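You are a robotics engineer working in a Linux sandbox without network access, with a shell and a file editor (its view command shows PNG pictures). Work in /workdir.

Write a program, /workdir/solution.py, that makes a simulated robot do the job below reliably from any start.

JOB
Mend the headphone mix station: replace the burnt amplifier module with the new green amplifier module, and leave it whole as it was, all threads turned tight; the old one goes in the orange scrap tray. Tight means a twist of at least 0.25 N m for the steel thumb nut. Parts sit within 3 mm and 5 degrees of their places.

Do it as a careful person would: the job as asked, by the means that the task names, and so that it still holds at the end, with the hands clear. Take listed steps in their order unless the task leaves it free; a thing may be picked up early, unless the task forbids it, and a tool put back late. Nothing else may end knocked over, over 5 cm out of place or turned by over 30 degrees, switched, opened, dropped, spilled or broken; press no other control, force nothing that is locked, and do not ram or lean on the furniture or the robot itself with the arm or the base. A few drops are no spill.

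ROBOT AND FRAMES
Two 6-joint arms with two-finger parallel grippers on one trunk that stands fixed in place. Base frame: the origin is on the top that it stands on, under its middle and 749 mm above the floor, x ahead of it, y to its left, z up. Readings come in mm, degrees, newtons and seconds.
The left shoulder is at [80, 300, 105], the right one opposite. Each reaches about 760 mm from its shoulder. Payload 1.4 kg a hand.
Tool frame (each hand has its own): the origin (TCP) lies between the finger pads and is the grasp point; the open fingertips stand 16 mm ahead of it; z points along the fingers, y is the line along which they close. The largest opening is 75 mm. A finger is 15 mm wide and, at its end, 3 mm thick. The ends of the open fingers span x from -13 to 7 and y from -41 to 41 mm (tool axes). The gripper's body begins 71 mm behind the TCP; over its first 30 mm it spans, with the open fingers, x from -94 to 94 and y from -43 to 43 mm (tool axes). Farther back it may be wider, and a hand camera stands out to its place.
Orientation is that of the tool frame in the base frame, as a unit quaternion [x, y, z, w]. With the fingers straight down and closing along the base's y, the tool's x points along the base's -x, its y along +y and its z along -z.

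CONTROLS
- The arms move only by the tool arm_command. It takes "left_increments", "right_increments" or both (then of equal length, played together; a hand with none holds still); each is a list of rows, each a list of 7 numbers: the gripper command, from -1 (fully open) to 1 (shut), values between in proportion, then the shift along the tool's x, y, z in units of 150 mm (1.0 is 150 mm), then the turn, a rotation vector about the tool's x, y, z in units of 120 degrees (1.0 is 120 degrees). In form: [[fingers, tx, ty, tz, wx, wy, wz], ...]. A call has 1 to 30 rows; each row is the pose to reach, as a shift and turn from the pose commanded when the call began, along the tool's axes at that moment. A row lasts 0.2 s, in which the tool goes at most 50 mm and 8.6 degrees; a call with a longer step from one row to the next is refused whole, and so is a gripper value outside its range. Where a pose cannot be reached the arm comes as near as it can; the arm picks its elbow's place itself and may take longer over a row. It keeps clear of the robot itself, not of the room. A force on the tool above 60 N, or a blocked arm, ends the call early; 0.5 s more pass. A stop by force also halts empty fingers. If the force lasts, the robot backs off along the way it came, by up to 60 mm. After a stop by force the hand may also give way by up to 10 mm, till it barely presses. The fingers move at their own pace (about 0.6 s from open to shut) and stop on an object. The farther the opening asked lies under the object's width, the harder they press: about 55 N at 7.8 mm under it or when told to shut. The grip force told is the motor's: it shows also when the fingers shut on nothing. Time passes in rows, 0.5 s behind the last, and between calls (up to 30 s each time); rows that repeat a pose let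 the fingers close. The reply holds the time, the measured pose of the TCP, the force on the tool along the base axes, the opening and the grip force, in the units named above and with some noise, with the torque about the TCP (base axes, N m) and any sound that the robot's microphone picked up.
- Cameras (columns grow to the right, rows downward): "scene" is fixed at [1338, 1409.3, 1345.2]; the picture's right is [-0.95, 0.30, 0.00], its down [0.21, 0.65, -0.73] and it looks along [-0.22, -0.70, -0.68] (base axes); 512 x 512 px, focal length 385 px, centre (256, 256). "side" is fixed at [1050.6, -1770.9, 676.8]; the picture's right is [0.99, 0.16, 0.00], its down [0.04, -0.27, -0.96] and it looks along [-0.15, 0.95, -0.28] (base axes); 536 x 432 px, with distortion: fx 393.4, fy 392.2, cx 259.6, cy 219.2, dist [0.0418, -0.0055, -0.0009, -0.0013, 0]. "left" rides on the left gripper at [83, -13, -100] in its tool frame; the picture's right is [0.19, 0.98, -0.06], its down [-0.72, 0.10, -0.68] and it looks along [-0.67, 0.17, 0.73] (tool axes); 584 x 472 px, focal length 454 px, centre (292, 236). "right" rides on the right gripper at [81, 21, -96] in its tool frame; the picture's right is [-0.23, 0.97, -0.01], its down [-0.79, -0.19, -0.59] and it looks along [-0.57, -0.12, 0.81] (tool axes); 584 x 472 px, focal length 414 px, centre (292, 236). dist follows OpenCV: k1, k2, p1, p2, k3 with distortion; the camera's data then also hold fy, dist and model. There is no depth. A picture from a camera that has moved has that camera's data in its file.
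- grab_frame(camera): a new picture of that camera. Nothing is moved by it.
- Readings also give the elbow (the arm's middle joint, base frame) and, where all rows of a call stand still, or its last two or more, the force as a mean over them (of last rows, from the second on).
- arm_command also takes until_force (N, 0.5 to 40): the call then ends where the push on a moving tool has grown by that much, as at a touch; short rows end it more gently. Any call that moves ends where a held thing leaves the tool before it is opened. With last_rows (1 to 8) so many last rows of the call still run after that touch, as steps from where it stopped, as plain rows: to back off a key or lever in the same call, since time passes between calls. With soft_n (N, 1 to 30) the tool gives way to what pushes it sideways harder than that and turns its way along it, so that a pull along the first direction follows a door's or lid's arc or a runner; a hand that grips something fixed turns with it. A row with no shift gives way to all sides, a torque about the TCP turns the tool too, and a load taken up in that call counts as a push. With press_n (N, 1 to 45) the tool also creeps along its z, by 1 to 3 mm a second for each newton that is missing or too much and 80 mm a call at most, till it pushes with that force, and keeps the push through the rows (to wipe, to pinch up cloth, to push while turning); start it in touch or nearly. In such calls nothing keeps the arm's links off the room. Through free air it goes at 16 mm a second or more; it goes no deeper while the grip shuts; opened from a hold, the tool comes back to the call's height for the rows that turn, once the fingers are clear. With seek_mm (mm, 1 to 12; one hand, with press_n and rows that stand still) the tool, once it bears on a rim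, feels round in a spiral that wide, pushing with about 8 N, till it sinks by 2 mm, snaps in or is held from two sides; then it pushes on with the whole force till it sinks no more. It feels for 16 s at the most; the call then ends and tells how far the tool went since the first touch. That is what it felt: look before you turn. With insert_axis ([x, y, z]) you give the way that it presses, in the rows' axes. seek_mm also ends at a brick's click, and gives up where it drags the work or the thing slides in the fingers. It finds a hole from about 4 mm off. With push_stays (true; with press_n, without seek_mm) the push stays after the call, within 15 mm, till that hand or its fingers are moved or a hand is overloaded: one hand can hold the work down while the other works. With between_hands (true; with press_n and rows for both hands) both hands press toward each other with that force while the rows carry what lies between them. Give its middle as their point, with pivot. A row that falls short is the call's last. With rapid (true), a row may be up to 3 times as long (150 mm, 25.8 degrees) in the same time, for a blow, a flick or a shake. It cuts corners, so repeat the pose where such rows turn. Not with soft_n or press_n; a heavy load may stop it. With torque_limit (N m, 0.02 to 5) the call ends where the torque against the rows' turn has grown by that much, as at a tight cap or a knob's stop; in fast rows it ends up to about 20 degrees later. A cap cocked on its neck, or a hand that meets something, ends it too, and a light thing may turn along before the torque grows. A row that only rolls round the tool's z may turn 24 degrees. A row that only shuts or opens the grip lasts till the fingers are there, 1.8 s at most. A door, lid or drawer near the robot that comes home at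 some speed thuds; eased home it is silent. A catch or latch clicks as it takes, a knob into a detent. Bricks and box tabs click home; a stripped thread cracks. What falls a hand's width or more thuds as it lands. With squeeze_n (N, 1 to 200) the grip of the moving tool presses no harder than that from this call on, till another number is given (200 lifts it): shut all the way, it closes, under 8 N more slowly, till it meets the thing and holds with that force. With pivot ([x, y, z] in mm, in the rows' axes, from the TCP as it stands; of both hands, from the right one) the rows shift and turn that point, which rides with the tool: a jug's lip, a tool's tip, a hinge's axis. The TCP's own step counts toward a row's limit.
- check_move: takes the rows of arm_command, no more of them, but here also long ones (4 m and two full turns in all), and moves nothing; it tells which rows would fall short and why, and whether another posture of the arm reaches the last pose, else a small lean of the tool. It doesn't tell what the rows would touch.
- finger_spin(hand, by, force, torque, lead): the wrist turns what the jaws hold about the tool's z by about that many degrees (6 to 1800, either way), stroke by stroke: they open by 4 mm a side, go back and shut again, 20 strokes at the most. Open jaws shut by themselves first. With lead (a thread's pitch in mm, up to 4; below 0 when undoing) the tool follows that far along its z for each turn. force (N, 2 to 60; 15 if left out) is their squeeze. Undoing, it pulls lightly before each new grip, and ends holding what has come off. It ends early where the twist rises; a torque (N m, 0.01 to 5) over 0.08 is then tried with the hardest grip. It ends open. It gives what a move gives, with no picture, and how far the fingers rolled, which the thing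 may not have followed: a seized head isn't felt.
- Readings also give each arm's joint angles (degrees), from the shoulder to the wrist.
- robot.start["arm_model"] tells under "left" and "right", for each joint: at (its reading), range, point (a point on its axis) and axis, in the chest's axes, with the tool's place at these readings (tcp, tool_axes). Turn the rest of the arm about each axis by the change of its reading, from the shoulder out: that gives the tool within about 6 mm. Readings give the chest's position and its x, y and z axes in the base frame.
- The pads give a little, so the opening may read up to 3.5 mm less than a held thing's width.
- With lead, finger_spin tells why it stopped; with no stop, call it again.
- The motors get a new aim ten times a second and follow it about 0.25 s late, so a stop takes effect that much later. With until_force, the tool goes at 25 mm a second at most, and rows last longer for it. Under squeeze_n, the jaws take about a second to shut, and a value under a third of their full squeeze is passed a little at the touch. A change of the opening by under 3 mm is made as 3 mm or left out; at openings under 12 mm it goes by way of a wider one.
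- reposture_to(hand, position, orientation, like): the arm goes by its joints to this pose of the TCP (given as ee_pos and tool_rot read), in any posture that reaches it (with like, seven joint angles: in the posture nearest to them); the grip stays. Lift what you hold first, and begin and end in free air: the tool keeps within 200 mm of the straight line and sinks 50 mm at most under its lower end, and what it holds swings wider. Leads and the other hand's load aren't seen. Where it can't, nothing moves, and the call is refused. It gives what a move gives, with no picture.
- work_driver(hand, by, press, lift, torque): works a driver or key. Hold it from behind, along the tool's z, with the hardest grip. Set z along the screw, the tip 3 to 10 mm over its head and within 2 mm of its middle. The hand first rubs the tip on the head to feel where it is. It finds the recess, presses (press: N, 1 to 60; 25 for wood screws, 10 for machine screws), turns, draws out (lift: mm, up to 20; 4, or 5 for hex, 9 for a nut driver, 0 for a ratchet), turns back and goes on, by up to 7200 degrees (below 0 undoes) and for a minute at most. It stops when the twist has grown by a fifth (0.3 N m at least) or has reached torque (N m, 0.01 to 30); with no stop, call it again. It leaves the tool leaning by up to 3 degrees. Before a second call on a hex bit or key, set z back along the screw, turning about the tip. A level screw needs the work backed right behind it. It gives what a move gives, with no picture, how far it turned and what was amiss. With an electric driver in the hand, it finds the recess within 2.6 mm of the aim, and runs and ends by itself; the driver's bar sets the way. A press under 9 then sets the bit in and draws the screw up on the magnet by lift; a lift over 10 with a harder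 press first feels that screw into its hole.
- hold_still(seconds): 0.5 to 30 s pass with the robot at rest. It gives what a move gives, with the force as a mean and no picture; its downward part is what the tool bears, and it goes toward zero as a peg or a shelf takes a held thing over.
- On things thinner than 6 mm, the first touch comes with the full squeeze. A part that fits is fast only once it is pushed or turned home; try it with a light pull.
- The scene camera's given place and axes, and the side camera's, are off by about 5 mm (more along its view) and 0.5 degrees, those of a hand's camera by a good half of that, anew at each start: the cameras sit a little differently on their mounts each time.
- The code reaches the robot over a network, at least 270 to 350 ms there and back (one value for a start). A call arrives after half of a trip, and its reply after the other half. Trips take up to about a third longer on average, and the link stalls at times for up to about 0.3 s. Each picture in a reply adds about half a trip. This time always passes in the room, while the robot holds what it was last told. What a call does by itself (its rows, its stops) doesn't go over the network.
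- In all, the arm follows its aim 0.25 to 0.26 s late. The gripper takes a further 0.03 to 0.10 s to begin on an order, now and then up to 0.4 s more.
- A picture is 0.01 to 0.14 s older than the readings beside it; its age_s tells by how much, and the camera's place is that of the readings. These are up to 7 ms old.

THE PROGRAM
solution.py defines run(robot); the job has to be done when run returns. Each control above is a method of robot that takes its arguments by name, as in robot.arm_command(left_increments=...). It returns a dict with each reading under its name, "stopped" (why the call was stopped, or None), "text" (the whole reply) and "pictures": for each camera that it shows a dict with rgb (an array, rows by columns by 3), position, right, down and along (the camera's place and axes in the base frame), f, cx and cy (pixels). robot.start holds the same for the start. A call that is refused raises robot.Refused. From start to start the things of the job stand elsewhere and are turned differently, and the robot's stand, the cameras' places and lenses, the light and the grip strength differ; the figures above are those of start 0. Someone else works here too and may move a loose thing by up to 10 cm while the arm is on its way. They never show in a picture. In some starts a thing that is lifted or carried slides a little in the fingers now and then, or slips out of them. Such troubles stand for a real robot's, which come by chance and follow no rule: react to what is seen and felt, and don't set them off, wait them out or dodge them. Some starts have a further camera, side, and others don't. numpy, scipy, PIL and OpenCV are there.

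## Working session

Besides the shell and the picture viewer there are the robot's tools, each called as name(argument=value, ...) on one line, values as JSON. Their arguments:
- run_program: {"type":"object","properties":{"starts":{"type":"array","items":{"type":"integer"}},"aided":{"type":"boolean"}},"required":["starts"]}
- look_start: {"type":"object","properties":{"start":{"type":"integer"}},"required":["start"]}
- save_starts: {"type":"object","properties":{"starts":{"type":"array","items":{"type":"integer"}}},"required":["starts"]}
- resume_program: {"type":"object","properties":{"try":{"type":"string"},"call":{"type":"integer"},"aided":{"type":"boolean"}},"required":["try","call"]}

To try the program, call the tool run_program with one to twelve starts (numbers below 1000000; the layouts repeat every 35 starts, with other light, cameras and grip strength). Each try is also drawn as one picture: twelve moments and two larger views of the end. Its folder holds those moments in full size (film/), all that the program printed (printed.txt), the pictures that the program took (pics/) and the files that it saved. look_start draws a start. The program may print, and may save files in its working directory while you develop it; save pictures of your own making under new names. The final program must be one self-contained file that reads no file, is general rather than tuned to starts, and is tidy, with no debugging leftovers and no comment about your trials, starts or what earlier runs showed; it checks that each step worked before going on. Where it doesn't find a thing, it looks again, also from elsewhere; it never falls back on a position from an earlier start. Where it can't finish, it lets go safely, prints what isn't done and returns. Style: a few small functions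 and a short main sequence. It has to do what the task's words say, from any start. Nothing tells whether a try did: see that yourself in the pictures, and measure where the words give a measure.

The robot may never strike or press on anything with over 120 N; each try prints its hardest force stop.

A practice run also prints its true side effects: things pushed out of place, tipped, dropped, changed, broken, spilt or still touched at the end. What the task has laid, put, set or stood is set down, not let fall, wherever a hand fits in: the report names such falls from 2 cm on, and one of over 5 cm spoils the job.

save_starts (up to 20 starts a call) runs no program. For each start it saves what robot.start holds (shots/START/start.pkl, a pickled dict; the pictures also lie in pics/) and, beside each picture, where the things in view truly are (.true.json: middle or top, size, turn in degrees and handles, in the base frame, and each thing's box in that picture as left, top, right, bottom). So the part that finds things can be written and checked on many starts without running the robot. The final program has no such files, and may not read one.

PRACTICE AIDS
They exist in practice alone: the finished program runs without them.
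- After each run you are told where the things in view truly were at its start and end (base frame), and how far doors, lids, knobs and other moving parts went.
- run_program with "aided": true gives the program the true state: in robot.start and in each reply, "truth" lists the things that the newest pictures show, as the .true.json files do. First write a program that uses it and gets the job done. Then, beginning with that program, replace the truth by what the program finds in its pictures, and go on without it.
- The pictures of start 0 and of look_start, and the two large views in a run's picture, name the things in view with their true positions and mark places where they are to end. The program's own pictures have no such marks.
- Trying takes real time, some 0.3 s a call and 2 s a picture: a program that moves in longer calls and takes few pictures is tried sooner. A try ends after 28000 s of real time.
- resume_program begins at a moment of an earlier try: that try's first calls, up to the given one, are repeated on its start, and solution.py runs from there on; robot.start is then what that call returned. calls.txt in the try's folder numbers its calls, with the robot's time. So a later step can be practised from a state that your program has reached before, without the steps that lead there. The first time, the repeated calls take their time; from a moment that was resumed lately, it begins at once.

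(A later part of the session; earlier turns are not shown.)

```bash
cd /workdir; cat > tab.py <<'E'
import json,glob,pickle,os,sys
import numpy as np
for s in sorted(int(x) for x in os.listdir('shots')):
    th={}
    for f in glob.glob(f'shots/{s}/pics/*.true.json'):
        for t in json.load(open(f))['things']:
            if 'centre' in t: th[(t['name'],tuple(t['centre']))]=t
    if not os.path.exists(f'shots/{s}/start.pkl'): continue
    d=pickle.load(open(f'shots/{s}/start.pkl','rb'))
    print('==',s,list(d['pictures']),d['pictures']['scene']['position'],d['left_ee_pos'],d['right_ee_pos'])
    for (n,c),t in sorted(th.items()):
        if 'knob' in n or 'faceplate' in n: continue
        if c[2]<-100: continue
        print('   ',n,c,t.get('size'),t.get('yaw'),t.get('tilt'),t.get('foot_top_z'))
E
python3 tab.py
```

```text
== 0 ['scene', 'right', 'left', 'side'] [1338.  1409.3 1345.2] [397.2, 294.4, 114.5] [399.9, -294.7, 119.2]
    green amplifier module (336.0, 318.0, 12.0) [30.0, 30.0, 24.0] 138.0 0 [0.0, 24.0]
    grey spares board (255.0, 248.0, -1.0) [130.0, 220.0, 16.0] 105.0 0 [-9.0, 7.0]
    mix station case (244.0, -215.0, 20.0) [220.0, 130.0, 58.0] 85.0 0 [-9.0, 49.0]
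    orange scrap tray (218.0, 227.0, 11.0) [90.0, 90.0, 22.0] -89.0 0 [0.0, 22.0]
    pink polishing cloth (95.0, -600.0, 9.0) None None None None
    steel thumb nut (203.0, -298.0, 41.0) [24.0, 24.0, 15.0] 85.0 0 [34.0, 49.0]
    steel thumb nut (218.0, -127.0, 41.0) [24.0, 24.0, 15.0] 85.0 0 [34.0, 49.0]
== 1 ['scene', 'right', 'left', 'side'] [-664.6  821.5 1335.4] [396.6, 293.8, 115.4] [398.1, -294.7, 120.2]
    care kit leaflet (631.0, 195.0, 227.0) [420.0, 193.0, 265.0] -86.0 0 [94.0, 360.0]
    green amplifier module (22.0, -535.0, 7.0) [30.0, 30.0, 24.0] 157.0 40 [-12.0, 26.0]
    grey spares board (146.0, -541.0, 0.0) [130.0, 220.0, 16.0] -84.0 0 [-8.0, 8.0]
    mix station case (301.0, -195.0, 21.0) [220.0, 130.0, 58.0] -93.0 0 [-8.0, 50.0]
    mix station leaflet (657.0, -246.0, 227.0) [420.0, 193.0, 265.0] -88.0 0 [94.0, 360.0]
    orange scrap tray (206.0, -527.0, 12.0) [90.0, 90.0, 22.0] 15.0 0 [1.0, 23.0]
    pink polishing cloth (292.0, 290.0, 10.0) None None None None
    steel thumb nut (330.0, -283.0, 43.0) [24.0, 24.0, 15.0] -93.0 0 [35.0, 50.0]
== 2 ['scene', 'right', 'left', 'side'] [1578.1 -835.5 1251.3] [394.6, 294.5, 121.3] [397.0, -294.2, 121.6]
    green amplifier module (408.0, 167.0, 11.0) [30.0, 30.0, 24.0] 72.0 0 [-1.0, 23.0]
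    grey spares board (281.0, 229.0, 7.0) [130.0, 220.0, 16.0] 90.0 0 [-1.0, 15.0]
    mix station case (261.0, -26.0, 28.0) [220.0, 130.0, 58.0] 89.0 0 [-1.0, 57.0]
    orange scrap tray (218.0, 222.0, 19.0) [90.0, 90.0, 22.0] 174.0 0 [8.0, 30.0]
    pink polishing cloth (84.0, -589.0, 17.0) None None None None
    steel thumb nut (226.0, -112.0, 49.0) [24.0, 24.0, 15.0] 89.0 0 [42.0, 57.0]
    yellow kids t-shirt (51.0, 535.0, 31.0) None None None None
== 3 ['scene', 'right', 'left', 'side'] [1627.9 1713.1 1490. ] [397.6, 294.3, 122.9] [398.9, -294.8, 120.2]
    green amplifier module (396.0, 252.0, 15.0) [30.0, 30.0, 24.0] -133.0 0 [3.0, 27.0]
    grey spares board (305.0, 215.0, 2.0) [130.0, 220.0, 16.0] 86.0 0 [-6.0, 10.0]
    mix station case (295.0, -134.0, 23.0) [220.0, 130.0, 58.0] 121.0 0 [-6.0, 52.0]
    orange scrap tray (256.0, 215.0, 14.0) [90.0, 90.0, 22.0] 105.0 0 [3.0, 25.0]
    pink polishing cloth (101.0, -588.0, 12.0) None None None None
    steel thumb nut (221.0, -78.0, 44.0) [24.0, 24.0, 15.0] 121.0 0 [37.0, 52.0]
    steel thumb nut (310.0, -225.0, 44.0) [24.0, 24.0, 15.0] 121.0 0 [37.0, 52.0]
== 4 ['scene', 'right', 'left', 'side'] [-773.6 -567.2  894. ] [395.6, 294.0, 128.0] [398.2, -293.9, 124.7]
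    green amplifier module (362.0, 171.0, 6.0) [30.0, 30.0, 24.0] 97.0 0 [-6.0, 18.0]
    grey spares board (268.0, 232.0, 2.0) [130.0, 220.0, 16.0] 106.0 0 [-6.0, 10.0]
    mix station case (327.0, -43.0, 23.0) [220.0, 130.0, 58.0] 89.0 0 [-6.0, 52.0]
    orange scrap tray (237.0, 220.0, 14.0) [90.0, 90.0, 22.0] 180.0 0 [3.0, 25.0]
    steel thumb nut (292.0, -129.0, 44.0) [24.0, 24.0, 15.0] 89.0 0 [37.0, 52.0]
    steel thumb nut (294.0, 43.0, 44.0) [24.0, 24.0, 15.0] 89.0 0 [37.0, 52.0]
== 5 ['scene', 'right', 'left', 'side'] [-538.8  991.8  840.4] [399.8, 294.4, 126.4] [397.0, -294.4, 120.8]
    green amplifier module (424.0, 338.0, 9.0) [30.0, 30.0, 24.0] -111.0 0 [-3.0, 21.0]
    grey spares board (313.0, 250.0, 5.0) [130.0, 220.0, 16.0] 87.0 0 [-3.0, 13.0]
    mix station case (339.0, -200.0, 26.0) [220.0, 130.0, 58.0] 58.0 0 [-3.0, 55.0]
    orange scrap tray (295.0, 280.0, 17.0) [90.0, 90.0, 22.0] -109.0 0 [6.0, 28.0]
    pink polishing cloth (216.0, -587.0, 15.0) None None None None
    steel thumb nut (264.0, -255.0, 48.0) [24.0, 24.0, 15.0] 58.0 0 [40.0, 55.0]
    steel thumb nut (356.0, -110.0, 48.0) [24.0, 24.0, 15.0] 58.0 0 [40.0, 55.0]
== 6 ['scene', 'right', 'left', 'side'] [1414.4 -717.9 1406.7] [397.4, 294.7, 115.8] [398.3, -294.3, 120.3]
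    green amplifier module (381.0, 285.0, 14.0) [30.0, 30.0, 24.0] 14.0 0 [2.0, 26.0]
    grey spares board (282.0, 259.0, 1.0) [130.0, 220.0, 16.0] 98.0 0 [-7.0, 9.0]
    mix station case (236.0, -84.0, 22.0) [220.0, 130.0, 58.0] 125.0 0 [-7.0, 51.0]
    orange scrap tray (227.0, 240.0, 13.0) [90.0, 90.0, 22.0] 89.0 0 [2.0, 24.0]
    pink polishing cloth (78.0, -588.0, 11.0) None None None None
    steel thumb nut (159.0, -33.0, 43.0) [24.0, 24.0, 15.0] 125.0 0 [36.0, 51.0]
    steel thumb nut (257.0, -174.0, 43.0) [24.0, 24.0, 15.0] 125.0 0 [36.0, 51.0]
    yellow kids t-shirt (36.0, 535.0, 24.0) None None None None
== 7 ['scene', 'right', 'left', 'side'] [792.6 562.1 668.6] [398.7, 294.1, 114.3] [398.2, -294.2, 119.6]
    care kit leaflet (605.0, 259.0, 231.0) [420.0, 193.0, 265.0] -83.0 0 [98.0, 363.0]
    green amplifier module (98.0, -580.0, 8.0) [30.0, 30.0, 24.0] -177.0 0 [-4.0, 20.0]
    grey spares board (170.0, -486.0, 4.0) [130.0, 220.0, 16.0] -88.0 0 [-4.0, 12.0]
    mix station case (234.0, -207.0, 25.0) [220.0, 130.0, 58.0] -100.0 0 [-4.0, 54.0]
    mix station leaflet (662.0, -196.0, 231.0) [420.0, 193.0, 265.0] -84.0 0 [98.0, 363.0]
    orange scrap tray (215.0, -442.0, 16.0) [90.0, 90.0, 22.0] 56.0 0 [5.0, 27.0]
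    pink polishing cloth (261.0, 337.0, 14.0) None None None None
    steel thumb nut (253.0, -297.0, 46.0) [24.0, 24.0, 15.0] -100.0 0 [39.0, 54.0]
    steel thumb nut (282.0, -128.0, 46.0) [24.0, 24.0, 15.0] -100.0 0 [39.0, 54.0]
== 8 ['scene', 'right', 'left', 'side'] [-263.9 -699.9  727.5] [396.9, 294.2, 128.1] [398.9, -294.4, 124.0]
    green amplifier module (432.0, 220.0, 15.0) [30.0, 30.0, 24.0] 58.0 0 [3.0, 27.0]
    grey spares board (327.0, 235.0, 2.0) [130.0, 220.0, 16.0] 86.0 0 [-6.0, 10.0]
    mix station case (289.0, -7.0, 23.0) [220.0, 130.0, 58.0] 113.0 0 [-6.0, 52.0]
    orange scrap tray (274.0, 225.0, 14.0) [90.0, 90.0, 22.0] 12.0 0 [3.0, 25.0]
    pink polishing cloth (191.0, -579.0, 13.0) None None None None
    steel thumb nut (224.0, 59.0, 45.0) [24.0, 24.0, 15.0] 113.0 0 [37.0, 52.0]
    steel thumb nut (291.0, -99.0, 45.0) [24.0, 24.0, 15.0] 113.0 0 [37.0, 52.0]
== 9 ['scene', 'right', 'left', 'side'] [  -34.7 -1105.1  1363.4] [391.9, 294.2, 119.1] [397.9, -294.0, 120.1]
    box leaflet (660.0, -627.0, 227.0) [420.0, 193.0, 265.0] -85.0 0 [95.0, 360.0]
    care kit leaflet (581.0, 270.0, 227.0) [420.0, 193.0, 265.0] -85.0 0 [95.0, 360.0]
    green amplifier module (37.0, -467.0, 13.0) [30.0, 30.0, 24.0] 89.0 21 [-3.0, 30.0]
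    grey spares board (130.0, -492.0, 1.0) [130.0, 220.0, 16.0] -86.0 0 [-7.0, 9.0]
    mix station case (279.0, -213.0, 22.0) [220.0, 130.0, 58.0] -74.0 0 [-7.0, 51.0]
    mix station leaflet (621.0, -178.0, 227.0) [420.0, 193.0, 265.0] -85.0 0 [95.0, 360.0]
    orange scrap tray (172.0, -488.0, 13.0) [90.0, 90.0, 22.0] -87.0 0 [2.0, 24.0]
    pink polishing cloth (239.0, 356.0, 11.0) None None None None
    steel thumb nut (336.0, -286.0, 43.0) [24.0, 24.0, 15.0] -74.0 0 [36.0, 51.0]
== 10 ['scene', 'right', 'left', 'side'] [-641.4 1074.   993.1] [399.7, 294.2, 113.5] [399.8, -294.2, 119.6]
    care kit leaflet (617.0, 261.0, 228.0) [420.0, 193.0, 265.0] -83.0 0 [96.0, 361.0]
    green amplifier module (140.0, -596.0, 15.0) [30.0, 30.0, 24.0] -54.0 0 [3.0, 27.0]
    grey spares board (169.0, -543.0, 2.0) [130.0, 220.0, 16.0] -88.0 0 [-6.0, 10.0]
    mix station case (222.0, -127.0, 23.0) [220.0, 130.0, 58.0] -61.0 0 [-6.0, 52.0]
    mix station leaflet (674.0, -177.0, 228.0) [420.0, 193.0, 265.0] -82.0 0 [96.0, 361.0]
    orange scrap tray (219.0, -557.0, 14.0) [90.0, 90.0, 22.0] 93.0 0 [3.0, 25.0]
    pink polishing cloth (273.0, 338.0, 12.0) None None None None
    steel thumb nut (211.0, -35.0, 44.0) [24.0, 24.0, 15.0] -61.0 0 [37.0, 52.0]
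    steel thumb nut (293.0, -186.0, 44.0) [24.0, 24.0, 15.0] -61.0 0 [37.0, 52.0]
== 11 ['scene', 'right', 'left', 'side'] [ 827.9 -100.1 1039. ] [397.8, 294.9, 115.4] [399.2, -294.7, 120.1]
    care kit leaflet (622.0, 162.0, 228.0) [420.0, 193.0, 265.0] -89.0 0 [95.0, 360.0]
    green amplifier module (107.0, -544.0, 14.0) [30.0, 30.0, 24.0] -74.0 21 [-3.0, 31.0]
    grey spares board (125.0, -571.0, 1.0) [130.0, 220.0, 16.0] -90.0 0 [-7.0, 9.0]
    mix station case (301.0, -166.0, 22.0) [220.0, 130.0, 58.0] -136.0 0 [-7.0, 51.0]
    mix station leaflet (629.0, -288.0, 228.0) [420.0, 193.0, 265.0] -89.0 0 [95.0, 360.0]
    orange scrap tray (175.0, -571.0, 13.0) [90.0, 90.0, 22.0] 90.0 0 [2.0, 24.0]
    pink polishing cloth (288.0, 274.0, 11.0) None None None None
    steel thumb nut (262.0, -250.0, 44.0) [24.0, 24.0, 15.0] -136.0 0 [36.0, 51.0]
    steel thumb nut (386.0, -131.0, 44.0) [24.0, 24.0, 15.0] -136.0 0 [36.0, 51.0]
== 12 ['scene', 'right', 'left', 'side'] [-430.2 -546.6  633.3] [393.6, 294.1, 123.4] [399.0, -294.3, 122.8]
    green amplifier module (456.0, 228.0, 8.0) [30.0, 30.0, 24.0] -144.0 21 [-9.0, 24.0]
    grey spares board (323.0, 243.0, 4.0) [130.0, 220.0, 16.0] 82.0 0 [-4.0, 12.0]
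    mix station case (353.0, 22.0, 25.0) [220.0, 130.0, 58.0] 75.0 0 [-4.0, 54.0]
    orange scrap tray (277.0, 242.0, 16.0) [90.0, 90.0, 22.0] 82.0 0 [5.0, 27.0]
    steel thumb nut (297.0, -52.0, 46.0) [24.0, 24.0, 15.0] 75.0 0 [39.0, 54.0]
    steel thumb nut (343.0, 114.0, 46.0) [24.0, 24.0, 15.0] 75.0 0 [39.0, 54.0]
== 13 ['scene', 'right', 'left', 'side'] [ 1609.1 -1076.8   948.2] [398.5, 295.0, 125.4] [396.9, -294.9, 127.2]
    grey spares board (287.0, 277.0, 1.0) [130.0, 220.0, 16.0] 69.0 0 [-7.0, 9.0]
    mix station case (169.0, 25.0, 22.0) [220.0, 130.0, 58.0] 93.0 0 [-7.0, 51.0]
    orange scrap tray (255.0, 286.0, 13.0) [90.0, 90.0, 22.0] 17.0 0 [2.0, 24.0]
    steel thumb nut (140.0, -63.0, 44.0) [24.0, 24.0, 15.0] 93.0 0 [36.0, 51.0]
== 15 ['scene', 'right', 'left', 'side'] [-204.3  956.2  479.5] [295.9, 270.7, 113.5] [290.9, -271.7, 132.4]
    green amplifier module (462.0, 218.0, 15.0) [30.0, 30.0, 24.0] 140.0 0 [3.0, 27.0]
    grey spares board (366.0, 278.0, 2.0) [130.0, 220.0, 16.0] 85.0 0 [-6.0, 10.0]
    mix station case (218.0, -105.0, 23.0) [220.0, 130.0, 58.0] 54.0 0 [-6.0, 52.0]
    orange scrap tray (324.0, 285.0, 14.0) [90.0, 90.0, 22.0] 178.0 0 [3.0, 25.0]
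    pink polishing cloth (121.0, -551.0, 12.0) None None None None
    steel thumb nut (140.0, -155.0, 44.0) [24.0, 24.0, 15.0] 54.0 0 [37.0, 52.0]
    steel thumb nut (241.0, -16.0, 44.0) [24.0, 24.0, 15.0] 54.0 0 [37.0, 52.0]
== 16 ['scene', 'right', 'left', 'side'] [ -827.1 -1246.7   812.8] [399.2, 294.1, 123.8] [397.8, -295.2, 114.7]
    green amplifier module (421.0, 309.0, 15.0) [30.0, 30.0, 24.0] 63.0 0 [3.0, 27.0]
    grey spares board (332.0, 368.0, 2.0) [130.0, 220.0, 16.0] 90.0 0 [-6.0, 10.0]
    mix station case (373.0, 98.0, 23.0) [220.0, 130.0, 58.0] 97.0 0 [-6.0, 52.0]
    orange scrap tray (285.0, 385.0, 14.0) [90.0, 90.0, 22.0] 95.0 0 [3.0, 25.0]
    pink polishing cloth (158.0, -505.0, 12.0) None None None None
    steel thumb nut (329.0, 179.0, 44.0) [24.0, 24.0, 15.0] 97.0 0 [37.0, 52.0]
    steel thumb nut (350.0, 8.0, 44.0) [24.0, 24.0, 15.0] 97.0 0 [37.0, 52.0]
== 17 ['scene', 'right', 'left', 'side'] [-697.1 -736.9  789.7] [395.7, 293.9, 123.3] [396.7, -293.9, 121.6]
    green amplifier module (384.0, 312.0, 14.0) [30.0, 30.0, 24.0] -95.0 0 [2.0, 26.0]
    grey spares board (300.0, 267.0, 1.0) [130.0, 220.0, 16.0] 83.0 0 [-7.0, 9.0]
    mix station case (339.0, 34.0, 22.0) [220.0, 130.0, 58.0] 44.0 0 [-7.0, 51.0]
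    orange scrap tray (248.0, 278.0, 13.0) [90.0, 90.0, 22.0] 168.0 0 [2.0, 24.0]
    steel thumb nut (254.0, -1.0, 43.0) [24.0, 24.0, 15.0] 44.0 0 [36.0, 51.0]
    steel thumb nut (377.0, 119.0, 43.0) [24.0, 24.0, 15.0] 44.0 0 [36.0, 51.0]
== 18 ['scene', 'right', 'left', 'side'] [-536.7  -29.8  716.4] [398.4, 294.4, 123.4] [394.7, -294.3, 128.4]
    green amplifier module (288.0, 340.0, 3.0) [30.0, 30.0, 24.0] 163.0 21 [-13.0, 20.0]
    grey spares board (253.0, 246.0, -1.0) [130.0, 220.0, 16.0] 102.0 0 [-9.0, 7.0]
    mix station case (322.0, -180.0, 20.0) [220.0, 130.0, 58.0] 78.0 0 [-9.0, 49.0]
    orange scrap tray (198.0, 199.0, 11.0) [90.0, 90.0, 22.0] -33.0 0 [0.0, 22.0]
    steel thumb nut (270.0, -256.0, 42.0) [24.0, 24.0, 15.0] 78.0 0 [34.0, 49.0]
    steel thumb nut (307.0, -88.0, 42.0) [24.0, 24.0, 15.0] 78.0 0 [34.0, 49.0]
== 19 ['scene', 'right', 'left', 'side'] [1543.1  823.9 1267.2] [398.3, 294.6, 115.5] [398.5, -294.0, 120.3]
    green amplifier module (337.0, 286.0, 19.0) [30.0, 30.0, 24.0] 16.0 0 [7.0, 31.0]
    grey spares board (254.0, 232.0, 6.0) [130.0, 220.0, 16.0] 93.0 0 [-2.0, 14.0]
    mix station case (203.0, -107.0, 27.0) [220.0, 130.0, 58.0] 92.0 0 [-2.0, 56.0]
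    orange scrap tray (210.0, 237.0, 18.0) [90.0, 90.0, 22.0] 101.0 0 [7.0, 29.0]
    steel thumb nut (165.0, -22.0, 49.0) [24.0, 24.0, 15.0] 92.0 0 [41.0, 56.0]
    steel thumb nut (172.0, -194.0, 49.0) [24.0, 24.0, 15.0] 92.0 0 [41.0, 56.0]
    yellow kids t-shirt (50.0, 519.0, 30.0) None None None None
== 20 ['scene', 'right', 'left', 'side'] [  624.7 -1166.8   440.8] [397.2, 294.7, 119.7] [394.6, -294.2, 125.3]
    care kit leaflet (652.0, 219.0, 225.0) [420.0, 193.0, 265.0] -93.0 0 [93.0, 358.0]
    green amplifier module (81.0, -523.0, 11.0) [30.0, 30.0, 24.0] -140.0 21 [-5.0, 28.0]
    grey spares board (113.0, -483.0, -1.0) [130.0, 220.0, 16.0] -88.0 0 [-9.0, 7.0]
    mix station case (279.0, -217.0, 20.0) [220.0, 130.0, 58.0] -53.0 0 [-9.0, 49.0]
    mix station leaflet (631.0, -236.0, 225.0) [420.0, 193.0, 265.0] -96.0 0 [93.0, 358.0]
    orange scrap tray (156.0, -486.0, 11.0) [90.0, 90.0, 22.0] 109.0 0 [0.0, 22.0]
    pink polishing cloth (326.0, 353.0, 9.0) None None None None
    steel thumb nut (254.0, -128.0, 41.0) [24.0, 24.0, 15.0] -53.0 0 [34.0, 49.0]
    steel thumb nut (358.0, -265.0, 41.0) [24.0, 24.0, 15.0] -53.0 0 [34.0, 49.0]
== 21 ['scene', 'right', 'left', 'side'] [ 728.4 1480.3  678.9] [397.4, 293.9, 125.4] [394.2, -294.6, 127.5]
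    green amplifier module (352.0, 240.0, 15.0) [30.0, 30.0, 24.0] -105.0 0 [3.0, 27.0]
    grey spares board (264.0, 278.0, 2.0) [130.0, 220.0, 16.0] 96.0 0 [-6.0, 10.0]
    mix station case (220.0, 16.0, 23.0) [220.0, 130.0, 58.0] 70.0 0 [-6.0, 52.0]
    orange scrap tray (215.0, 257.0, 14.0) [90.0, 90.0, 22.0] -18.0 0 [3.0, 25.0]
    pink polishing cloth (137.0, -583.0, 13.0) None None None None
    steel thumb nut (158.0, -53.0, 45.0) [24.0, 24.0, 15.0] 70.0 0 [37.0, 52.0]
    steel thumb nut (217.0, 108.0, 45.0) [24.0, 24.0, 15.0] 70.0 0 [37.0, 52.0]
== 22 ['scene', 'right', 'left', 'side'] [1058.6 1410.8 1347.9] [397.3, 294.6, 120.3] [399.2, -294.4, 125.3]
    green amplifier module (479.0, 233.0, 12.0) [30.0, 30.0, 24.0] -128.0 0 [0.0, 24.0]
    grey spares board (386.0, 182.0, -1.0) [130.0, 220.0, 16.0] 87.0 0 [-9.0, 7.0]
    mix station case (345.0, -164.0, 20.0) [220.0, 130.0, 58.0] 49.0 0 [-9.0, 49.0]
    orange scrap tray (360.0, 211.0, 11.0) [90.0, 90.0, 22.0] -35.0 0 [0.0, 22.0]
    steel thumb nut (376.0, -77.0, 42.0) [24.0, 24.0, 15.0] 49.0 0 [34.0, 49.0]
== 23 ['scene', 'right', 'left', 'side'] [-292.6  926.3 1186.1] [394.8, 294.0, 110.0] [399.9, -293.8, 120.9]
    care kit leaflet (597.0, 228.0, 233.0) [420.0, 193.0, 265.0] -83.0 0 [100.0, 365.0]
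    green amplifier module (53.0, -606.0, 10.0) [30.0, 30.0, 24.0] 91.0 21 [-7.0, 27.0]
    grey spares board (183.0, -539.0, 6.0) [130.0, 220.0, 16.0] -88.0 0 [-2.0, 14.0]
    mix station case (247.0, -193.0, 27.0) [220.0, 130.0, 58.0] -103.0 0 [-2.0, 56.0]
    mix station leaflet (643.0, -215.0, 233.0) [420.0, 193.0, 265.0] -84.0 0 [100.0, 365.0]
    orange scrap tray (268.0, -525.0, 18.0) [90.0, 90.0, 22.0] 159.0 0 [7.0, 29.0]
    pink polishing cloth (253.0, 304.0, 16.0) None None None None
    steel thumb nut (262.0, -285.0, 49.0) [24.0, 24.0, 15.0] -103.0 0 [41.0, 56.0]
    steel thumb nut (299.0, -117.0, 49.0) [24.0, 24.0, 15.0] -103.0 0 [41.0, 56.0]
== 24 ['scene', 'right', 'left', 'side'] [-552.8 1000.6 1301.8] [396.8, 294.1, 115.9] [397.7, -295.2, 121.5]
    care kit leaflet (648.0, 145.0, 232.0) [420.0, 193.0, 265.0] -94.0 0 [100.0, 365.0]
    green amplifier module (38.0, -502.0, 19.0) [30.0, 30.0, 24.0] 128.0 0 [7.0, 31.0]
    grey spares board (125.0, -564.0, 6.0) [130.0, 220.0, 16.0] -94.0 0 [-2.0, 14.0]
    mix station case (291.0, -98.0, 27.0) [220.0, 130.0, 58.0] -22.0 0 [-2.0, 56.0]
    mix station leaflet (629.0, -299.0, 232.0) [420.0, 193.0, 265.0] -94.0 0 [100.0, 365.0]
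    orange scrap tray (165.0, -577.0, 18.0) [90.0, 90.0, 22.0] -77.0 0 [7.0, 29.0]
    pink polishing cloth (324.0, 284.0, 16.0) None None None None
    steel thumb nut (224.0, -34.0, 48.0) [24.0, 24.0, 15.0] -22.0 0 [41.0, 56.0]
    steel thumb nut (383.0, -98.0, 48.0) [24.0, 24.0, 15.0] -22.0 0 [41.0, 56.0]
== 25 ['scene', 'right', 'left', 'side'] [1491.6 1688.3  670.2] [295.6, 272.0, 123.0] [295.9, -270.5, 128.9]
    green amplifier module (419.0, 303.0, 11.0) [30.0, 30.0, 24.0] -13.0 0 [-1.0, 23.0]
    grey spares board (371.0, 216.0, 7.0) [130.0, 220.0, 16.0] 67.0 0 [-1.0, 15.0]
    mix station case (192.0, -7.0, 28.0) [220.0, 130.0, 58.0] 101.0 0 [-1.0, 57.0]
    orange scrap tray (307.0, 224.0, 19.0) [90.0, 90.0, 22.0] 160.0 0 [8.0, 30.0]
    steel thumb nut (141.0, 71.0, 50.0) [24.0, 24.0, 15.0] 101.0 0 [42.0, 57.0]
    steel thumb nut (175.0, -98.0, 50.0) [24.0, 24.0, 15.0] 101.0 0 [42.0, 57.0]
    yellow kids t-shirt (141.0, 552.0, 31.0) None None None None
== 26 ['scene', 'right', 'left', 'side'] [-450.8  548.3  501.6] [399.1, 294.3, 113.5] [397.8, -293.7, 124.6]
    green amplifier module (394.0, 331.0, 19.0) [30.0, 30.0, 24.0] -6.0 0 [7.0, 31.0]
    grey spares board (319.0, 281.0, 6.0) [130.0, 220.0, 16.0] 90.0 0 [-2.0, 14.0]
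    mix station case (343.0, -46.0, 27.0) [220.0, 130.0, 58.0] 23.0 0 [-2.0, 56.0]
    orange scrap tray (279.0, 329.0, 18.0) [90.0, 90.0, 22.0] 87.0 0 [7.0, 29.0]
    pink polishing cloth (120.0, -553.0, 17.0) None None None None
    steel thumb nut (251.0, -48.0, 49.0) [24.0, 24.0, 15.0] 23.0 0 [41.0, 56.0]
    steel thumb nut (409.0, 19.0, 49.0) [24.0, 24.0, 15.0] 23.0 0 [41.0, 56.0]
    yellow kids t-shirt (100.0, 571.0, 30.0) None None None None
== 27 ['scene', 'right', 'left', 'side'] [-83.4  11.7 635.9] [397.7, 294.3, 128.3] [394.3, -294.5, 124.3]
    green amplifier module (452.0, 258.0, 4.0) [30.0, 30.0, 24.0] 91.0 0 [-8.0, 16.0]
    grey spares board (334.0, 335.0, 0.0) [130.0, 220.0, 16.0] 94.0 0 [-8.0, 8.0]
    mix station case (339.0, -16.0, 21.0) [220.0, 130.0, 58.0] 88.0 0 [-8.0, 50.0]
    orange scrap tray (276.0, 342.0, 12.0) [90.0, 90.0, 22.0] 172.0 0 [1.0, 23.0]
    pink polishing cloth (163.0, -525.0, 10.0) None None None None
    steel thumb nut (303.0, -101.0, 43.0) [24.0, 24.0, 15.0] 88.0 0 [35.0, 50.0]
    steel thumb nut (308.0, 71.0, 43.0) [24.0, 24.0, 15.0] 88.0 0 [35.0, 50.0]
    yellow kids t-shirt (95.0, 597.0, 24.0) None None None None
== 28 ['scene', 'right', 'left', 'side'] [-952.8 -176.5  729.2] [392.3, 293.9, 116.6] [398.3, -295.1, 120.4]
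    green amplifier module (354.0, 258.0, 18.0) [30.0, 30.0, 24.0] -89.0 0 [6.0, 30.0]
    grey spares board (299.0, 257.0, 3.0) [130.0, 220.0, 16.0] 91.0 0 [-5.0, 11.0]
    mix station case (240.0, -113.0, 24.0) [220.0, 130.0, 58.0] 26.0 0 [-5.0, 53.0]
    orange scrap tray (273.0, 270.0, 15.0) [90.0, 90.0, 22.0] 10.0 0 [4.0, 26.0]
    steel thumb nut (148.0, -120.0, 45.0) [24.0, 24.0, 15.0] 26.0 0 [38.0, 53.0]
    steel thumb nut (303.0, -45.0, 45.0) [24.0, 24.0, 15.0] 26.0 0 [38.0, 53.0]
== 29 ['scene', 'right', 'left', 'side'] [ 875.7  936.1 1389.3] [397.7, 294.0, 125.0] [394.8, -294.6, 126.5]
    green amplifier module (326.0, 299.0, 20.0) [30.0, 30.0, 24.0] 137.0 0 [8.0, 32.0]
    grey spares board (294.0, 243.0, 7.0) [130.0, 220.0, 16.0] 85.0 0 [-1.0, 15.0]
    mix station case (213.0, -89.0, 28.0) [220.0, 130.0, 58.0] -179.0 0 [-1.0, 57.0]
    orange scrap tray (252.0, 254.0, 19.0) [90.0, 90.0, 22.0] -87.0 0 [8.0, 30.0]
    pink polishing cloth (69.0, -578.0, 17.0) None None None None
    steel thumb nut (128.0, -125.0, 50.0) [24.0, 24.0, 15.0] -179.0 0 [42.0, 57.0]
== 30 ['scene', 'right', 'left', 'side'] [-475.7 -535.5  673.3] [392.3, 295.1, 115.9] [397.6, -294.8, 120.5]
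    green amplifier module (382.0, 188.0, 19.0) [30.0, 30.0, 24.0] -79.0 0 [7.0, 31.0]
    grey spares board (277.0, 230.0, 6.0) [130.0, 220.0, 16.0] 86.0 0 [-2.0, 14.0]
    mix station case (207.0, -13.0, 27.0) [220.0, 130.0, 58.0] 21.0 0 [-2.0, 56.0]
    orange scrap tray (227.0, 233.0, 18.0) [90.0, 90.0, 22.0] 127.0 0 [7.0, 29.0]
    steel thumb nut (115.0, -12.0, 49.0) [24.0, 24.0, 15.0] 21.0 0 [41.0, 56.0]
    steel thumb nut (276.0, 49.0, 49.0) [24.0, 24.0, 15.0] 21.0 0 [41.0, 56.0]
== 31 ['scene', 'right', 'left', 'side'] [ -829.1 -1155.2   914.2] [397.4, 294.5, 123.9] [397.8, -293.7, 121.0]
    green amplifier module (349.0, 314.0, 21.0) [30.0, 30.0, 24.0] 178.0 0 [9.0, 33.0]
    grey spares board (332.0, 258.0, 8.0) [130.0, 220.0, 16.0] 96.0 0 [0.0, 16.0]
    mix station case (316.0, -1.0, 29.0) [220.0, 130.0, 58.0] 132.0 0 [0.0, 58.0]
    orange scrap tray (287.0, 245.0, 20.0) [90.0, 90.0, 22.0] 102.0 0 [9.0, 31.0]
    pink polishing cloth (199.0, -586.0, 18.0) None None None None
    steel thumb nut (234.0, 40.0, 50.0) [24.0, 24.0, 15.0] 132.0 0 [43.0, 58.0]
== 32 ['scene', 'right', 'left', 'side'] [-98.6   8.1 619.6] [396.2, 294.5, 121.8] [397.8, -294.2, 120.6]
    green amplifier module (381.0, 265.0, 19.0) [30.0, 30.0, 24.0] -9.0 0 [7.0, 31.0]
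    grey spares board (321.0, 231.0, 6.0) [130.0, 220.0, 16.0] 80.0 0 [-2.0, 14.0]
    mix station case (263.0, -39.0, 27.0) [220.0, 130.0, 58.0] 20.0 0 [-2.0, 56.0]
    orange scrap tray (272.0, 239.0, 18.0) [90.0, 90.0, 22.0] -57.0 0 [7.0, 29.0]
    pink polishing cloth (109.0, -604.0, 17.0) None None None None
    steel thumb nut (171.0, -37.0, 49.0) [24.0, 24.0, 15.0] 20.0 0 [41.0, 56.0]
    steel thumb nut (332.0, 23.0, 49.0) [24.0, 24.0, 15.0] 20.0 0 [41.0, 56.0]
    yellow kids t-shirt (43.0, 518.0, 30.0) None None None None
== 33 ['scene', 'right', 'left', 'side'] [ 461.8 1021.3  525.3] [397.6, 293.7, 125.3] [393.9, -294.4, 125.6]
    care kit leaflet (621.0, 315.0, 234.0) [420.0, 193.0, 265.0] -84.0 0 [101.0, 366.0]
    green amplifier module (97.0, -494.0, 21.0) [30.0, 30.0, 24.0] 22.0 5 [7.0, 35.0]
    grey spares board (189.0, -469.0, 7.0) [130.0, 220.0, 16.0] -87.0 0 [-1.0, 15.0]
    mix station case (201.0, -33.0, 28.0) [220.0, 130.0, 58.0] -147.0 0 [-1.0, 57.0]
    mix station leaflet (670.0, -139.0, 234.0) [420.0, 193.0, 265.0] -83.0 0 [101.0, 366.0]
    orange scrap tray (248.0, -474.0, 19.0) [90.0, 90.0, 22.0] 94.0 0 [8.0, 30.0]
    pink polishing cloth (279.0, 399.0, 17.0) None None None None
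    steel thumb nut (148.0, -109.0, 50.0) [24.0, 24.0, 15.0] -147.0 0 [42.0, 57.0]
    steel thumb nut (292.0, -14.0, 50.0) [24.0, 24.0, 15.0] -147.0 0 [42.0, 57.0]
== 34 ['scene', 'right', 'left', 'side'] [-704.8 -777.1  862.7] [396.6, 294.8, 123.3] [398.5, -294.0, 120.4]
    green amplifier module (300.0, 256.0, 14.0) [30.0, 30.0, 24.0] 116.0 0 [2.0, 26.0]
    grey spares board (265.0, 211.0, 1.0) [130.0, 220.0, 16.0] 79.0 0 [-7.0, 9.0]
    mix station case (324.0, -1.0, 22.0) [220.0, 130.0, 58.0] 84.0 0 [-7.0, 51.0]
    orange scrap tray (223.0, 211.0, 13.0) [90.0, 90.0, 22.0] -169.0 0 [2.0, 24.0]
    steel thumb nut (282.0, -83.0, 44.0) [24.0, 24.0, 15.0] 84.0 0 [36.0, 51.0]
    steel thumb nut (299.0, 88.0, 44.0) [24.0, 24.0, 15.0] 84.0 0 [36.0, 51.0]
== 35 ['scene', 'right', 'left', 'side'] [1289.1 1356.4 1423.6] [397.1, 294.5, 114.7] [399.5, -294.6, 119.2]
    green amplifier module (336.0, 318.0, 12.0) [30.0, 30.0, 24.0] 138.0 0 [0.0, 24.0]
    grey spares board (255.0, 248.0, -1.0) [130.0, 220.0, 16.0] 105.0 0 [-9.0, 7.0]
    mix station case (244.0, -215.0, 20.0) [220.0, 130.0, 58.0] 85.0 0 [-9.0, 49.0]
    orange scrap tray (218.0, 227.0, 11.0) [90.0, 90.0, 22.0] -89.0 0 [0.0, 22.0]
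    steel thumb nut (218.0, -127.0, 41.0) [24.0, 24.0, 15.0] 85.0 0 [34.0, 49.0]
== 36 ['scene', 'right', 'left', 'side'] [1046.7  777.9  828.2] [396.4, 293.9, 115.4] [398.2, -294.5, 120.2]
    care kit leaflet (631.0, 195.0, 227.0) [420.0, 193.0, 265.0] -86.0 0 [94.0, 360.0]
    green amplifier module (14.0, -528.0, 7.0) [30.0, 30.0, 24.0] -22.0 90 [-8.0, 22.0]
    grey spares board (146.0, -541.0, 0.0) [130.0, 220.0, 16.0] -84.0 0 [-8.0, 8.0]
    mix station case (301.0, -195.0, 21.0) [220.0, 130.0, 58.0] -93.0 0 [-8.0, 50.0]
    mix station leaflet (657.0, -246.0, 227.0) [420.0, 193.0, 265.0] -88.0 0 [94.0, 360.0]
    orange scrap tray (206.0, -527.0, 12.0) [90.0, 90.0, 22.0] 15.0 0 [1.0, 23.0]
    pink polishing cloth (292.0, 290.0, 10.0) None None None None
    steel thumb nut (330.0, -283.0, 43.0) [24.0, 24.0, 15.0] -93.0 0 [35.0, 50.0]
    steel thumb nut (340.0, -112.0, 43.0) [24.0, 24.0, 15.0] -93.0 0 [35.0, 50.0]
== 49 ['scene', 'right', 'left', 'side'] [1552.8  886.4 1314.5] [299.0, 268.6, 110.7] [295.4, -270.4, 118.7]
    green amplifier module (423.0, 359.0, 13.0) [30.0, 30.0, 24.0] -134.0 21 [-4.0, 29.0]
    grey spares board (355.0, 294.0, 0.0) [130.0, 220.0, 16.0] 104.0 0 [-8.0, 8.0]
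    mix station case (403.0, -17.0, 21.0) [220.0, 130.0, 58.0] 55.0 0 [-8.0, 50.0]
    orange scrap tray (270.0, 219.0, 12.0) [90.0, 90.0, 22.0] -142.0 0 [1.0, 23.0]
    pink polishing cloth (195.0, -557.0, 10.0) None None None None
```

```bash
cd /workdir; mkdir -p v; cat > mont.py <<'E'
import pickle,sys,cv2,numpy as np
def load(s): return pickle.load(open(f'shots/{s}/start.pkl','rb'))
if __name__=='__main__':
    ss=[int(x) for x in sys.argv[3:]]
    ims=[load(s)['pictures'][sys.argv[2]]['rgb'] for s in ss]
    h=max(i.shape[0] for i in ims); w=max(i.shape[1] for i in ims)
    n=3 if len(ims)>4 else 2
    out=np.zeros((h*((len(ims)+n-1)//n),w*n,3),np.uint8)
    for k,(s,i) in enumerate(zip(ss,ims)):
        i=i.copy(); cv2.putText(i,str(s),(5,20),0,0.7,(255,255,0),2)
        out[k//n*h:k//n*h+i.shape[0],k%n*w:k%n*w+i.shape[1]]=i
    cv2.imwrite(sys.argv[1],out[...,::-1])
E
python3 mont.py v/a.png scene 7 11 27 32 18 33; python3 mont.py v/b.png right 1 7 15 25
```

```text
(no output)
```

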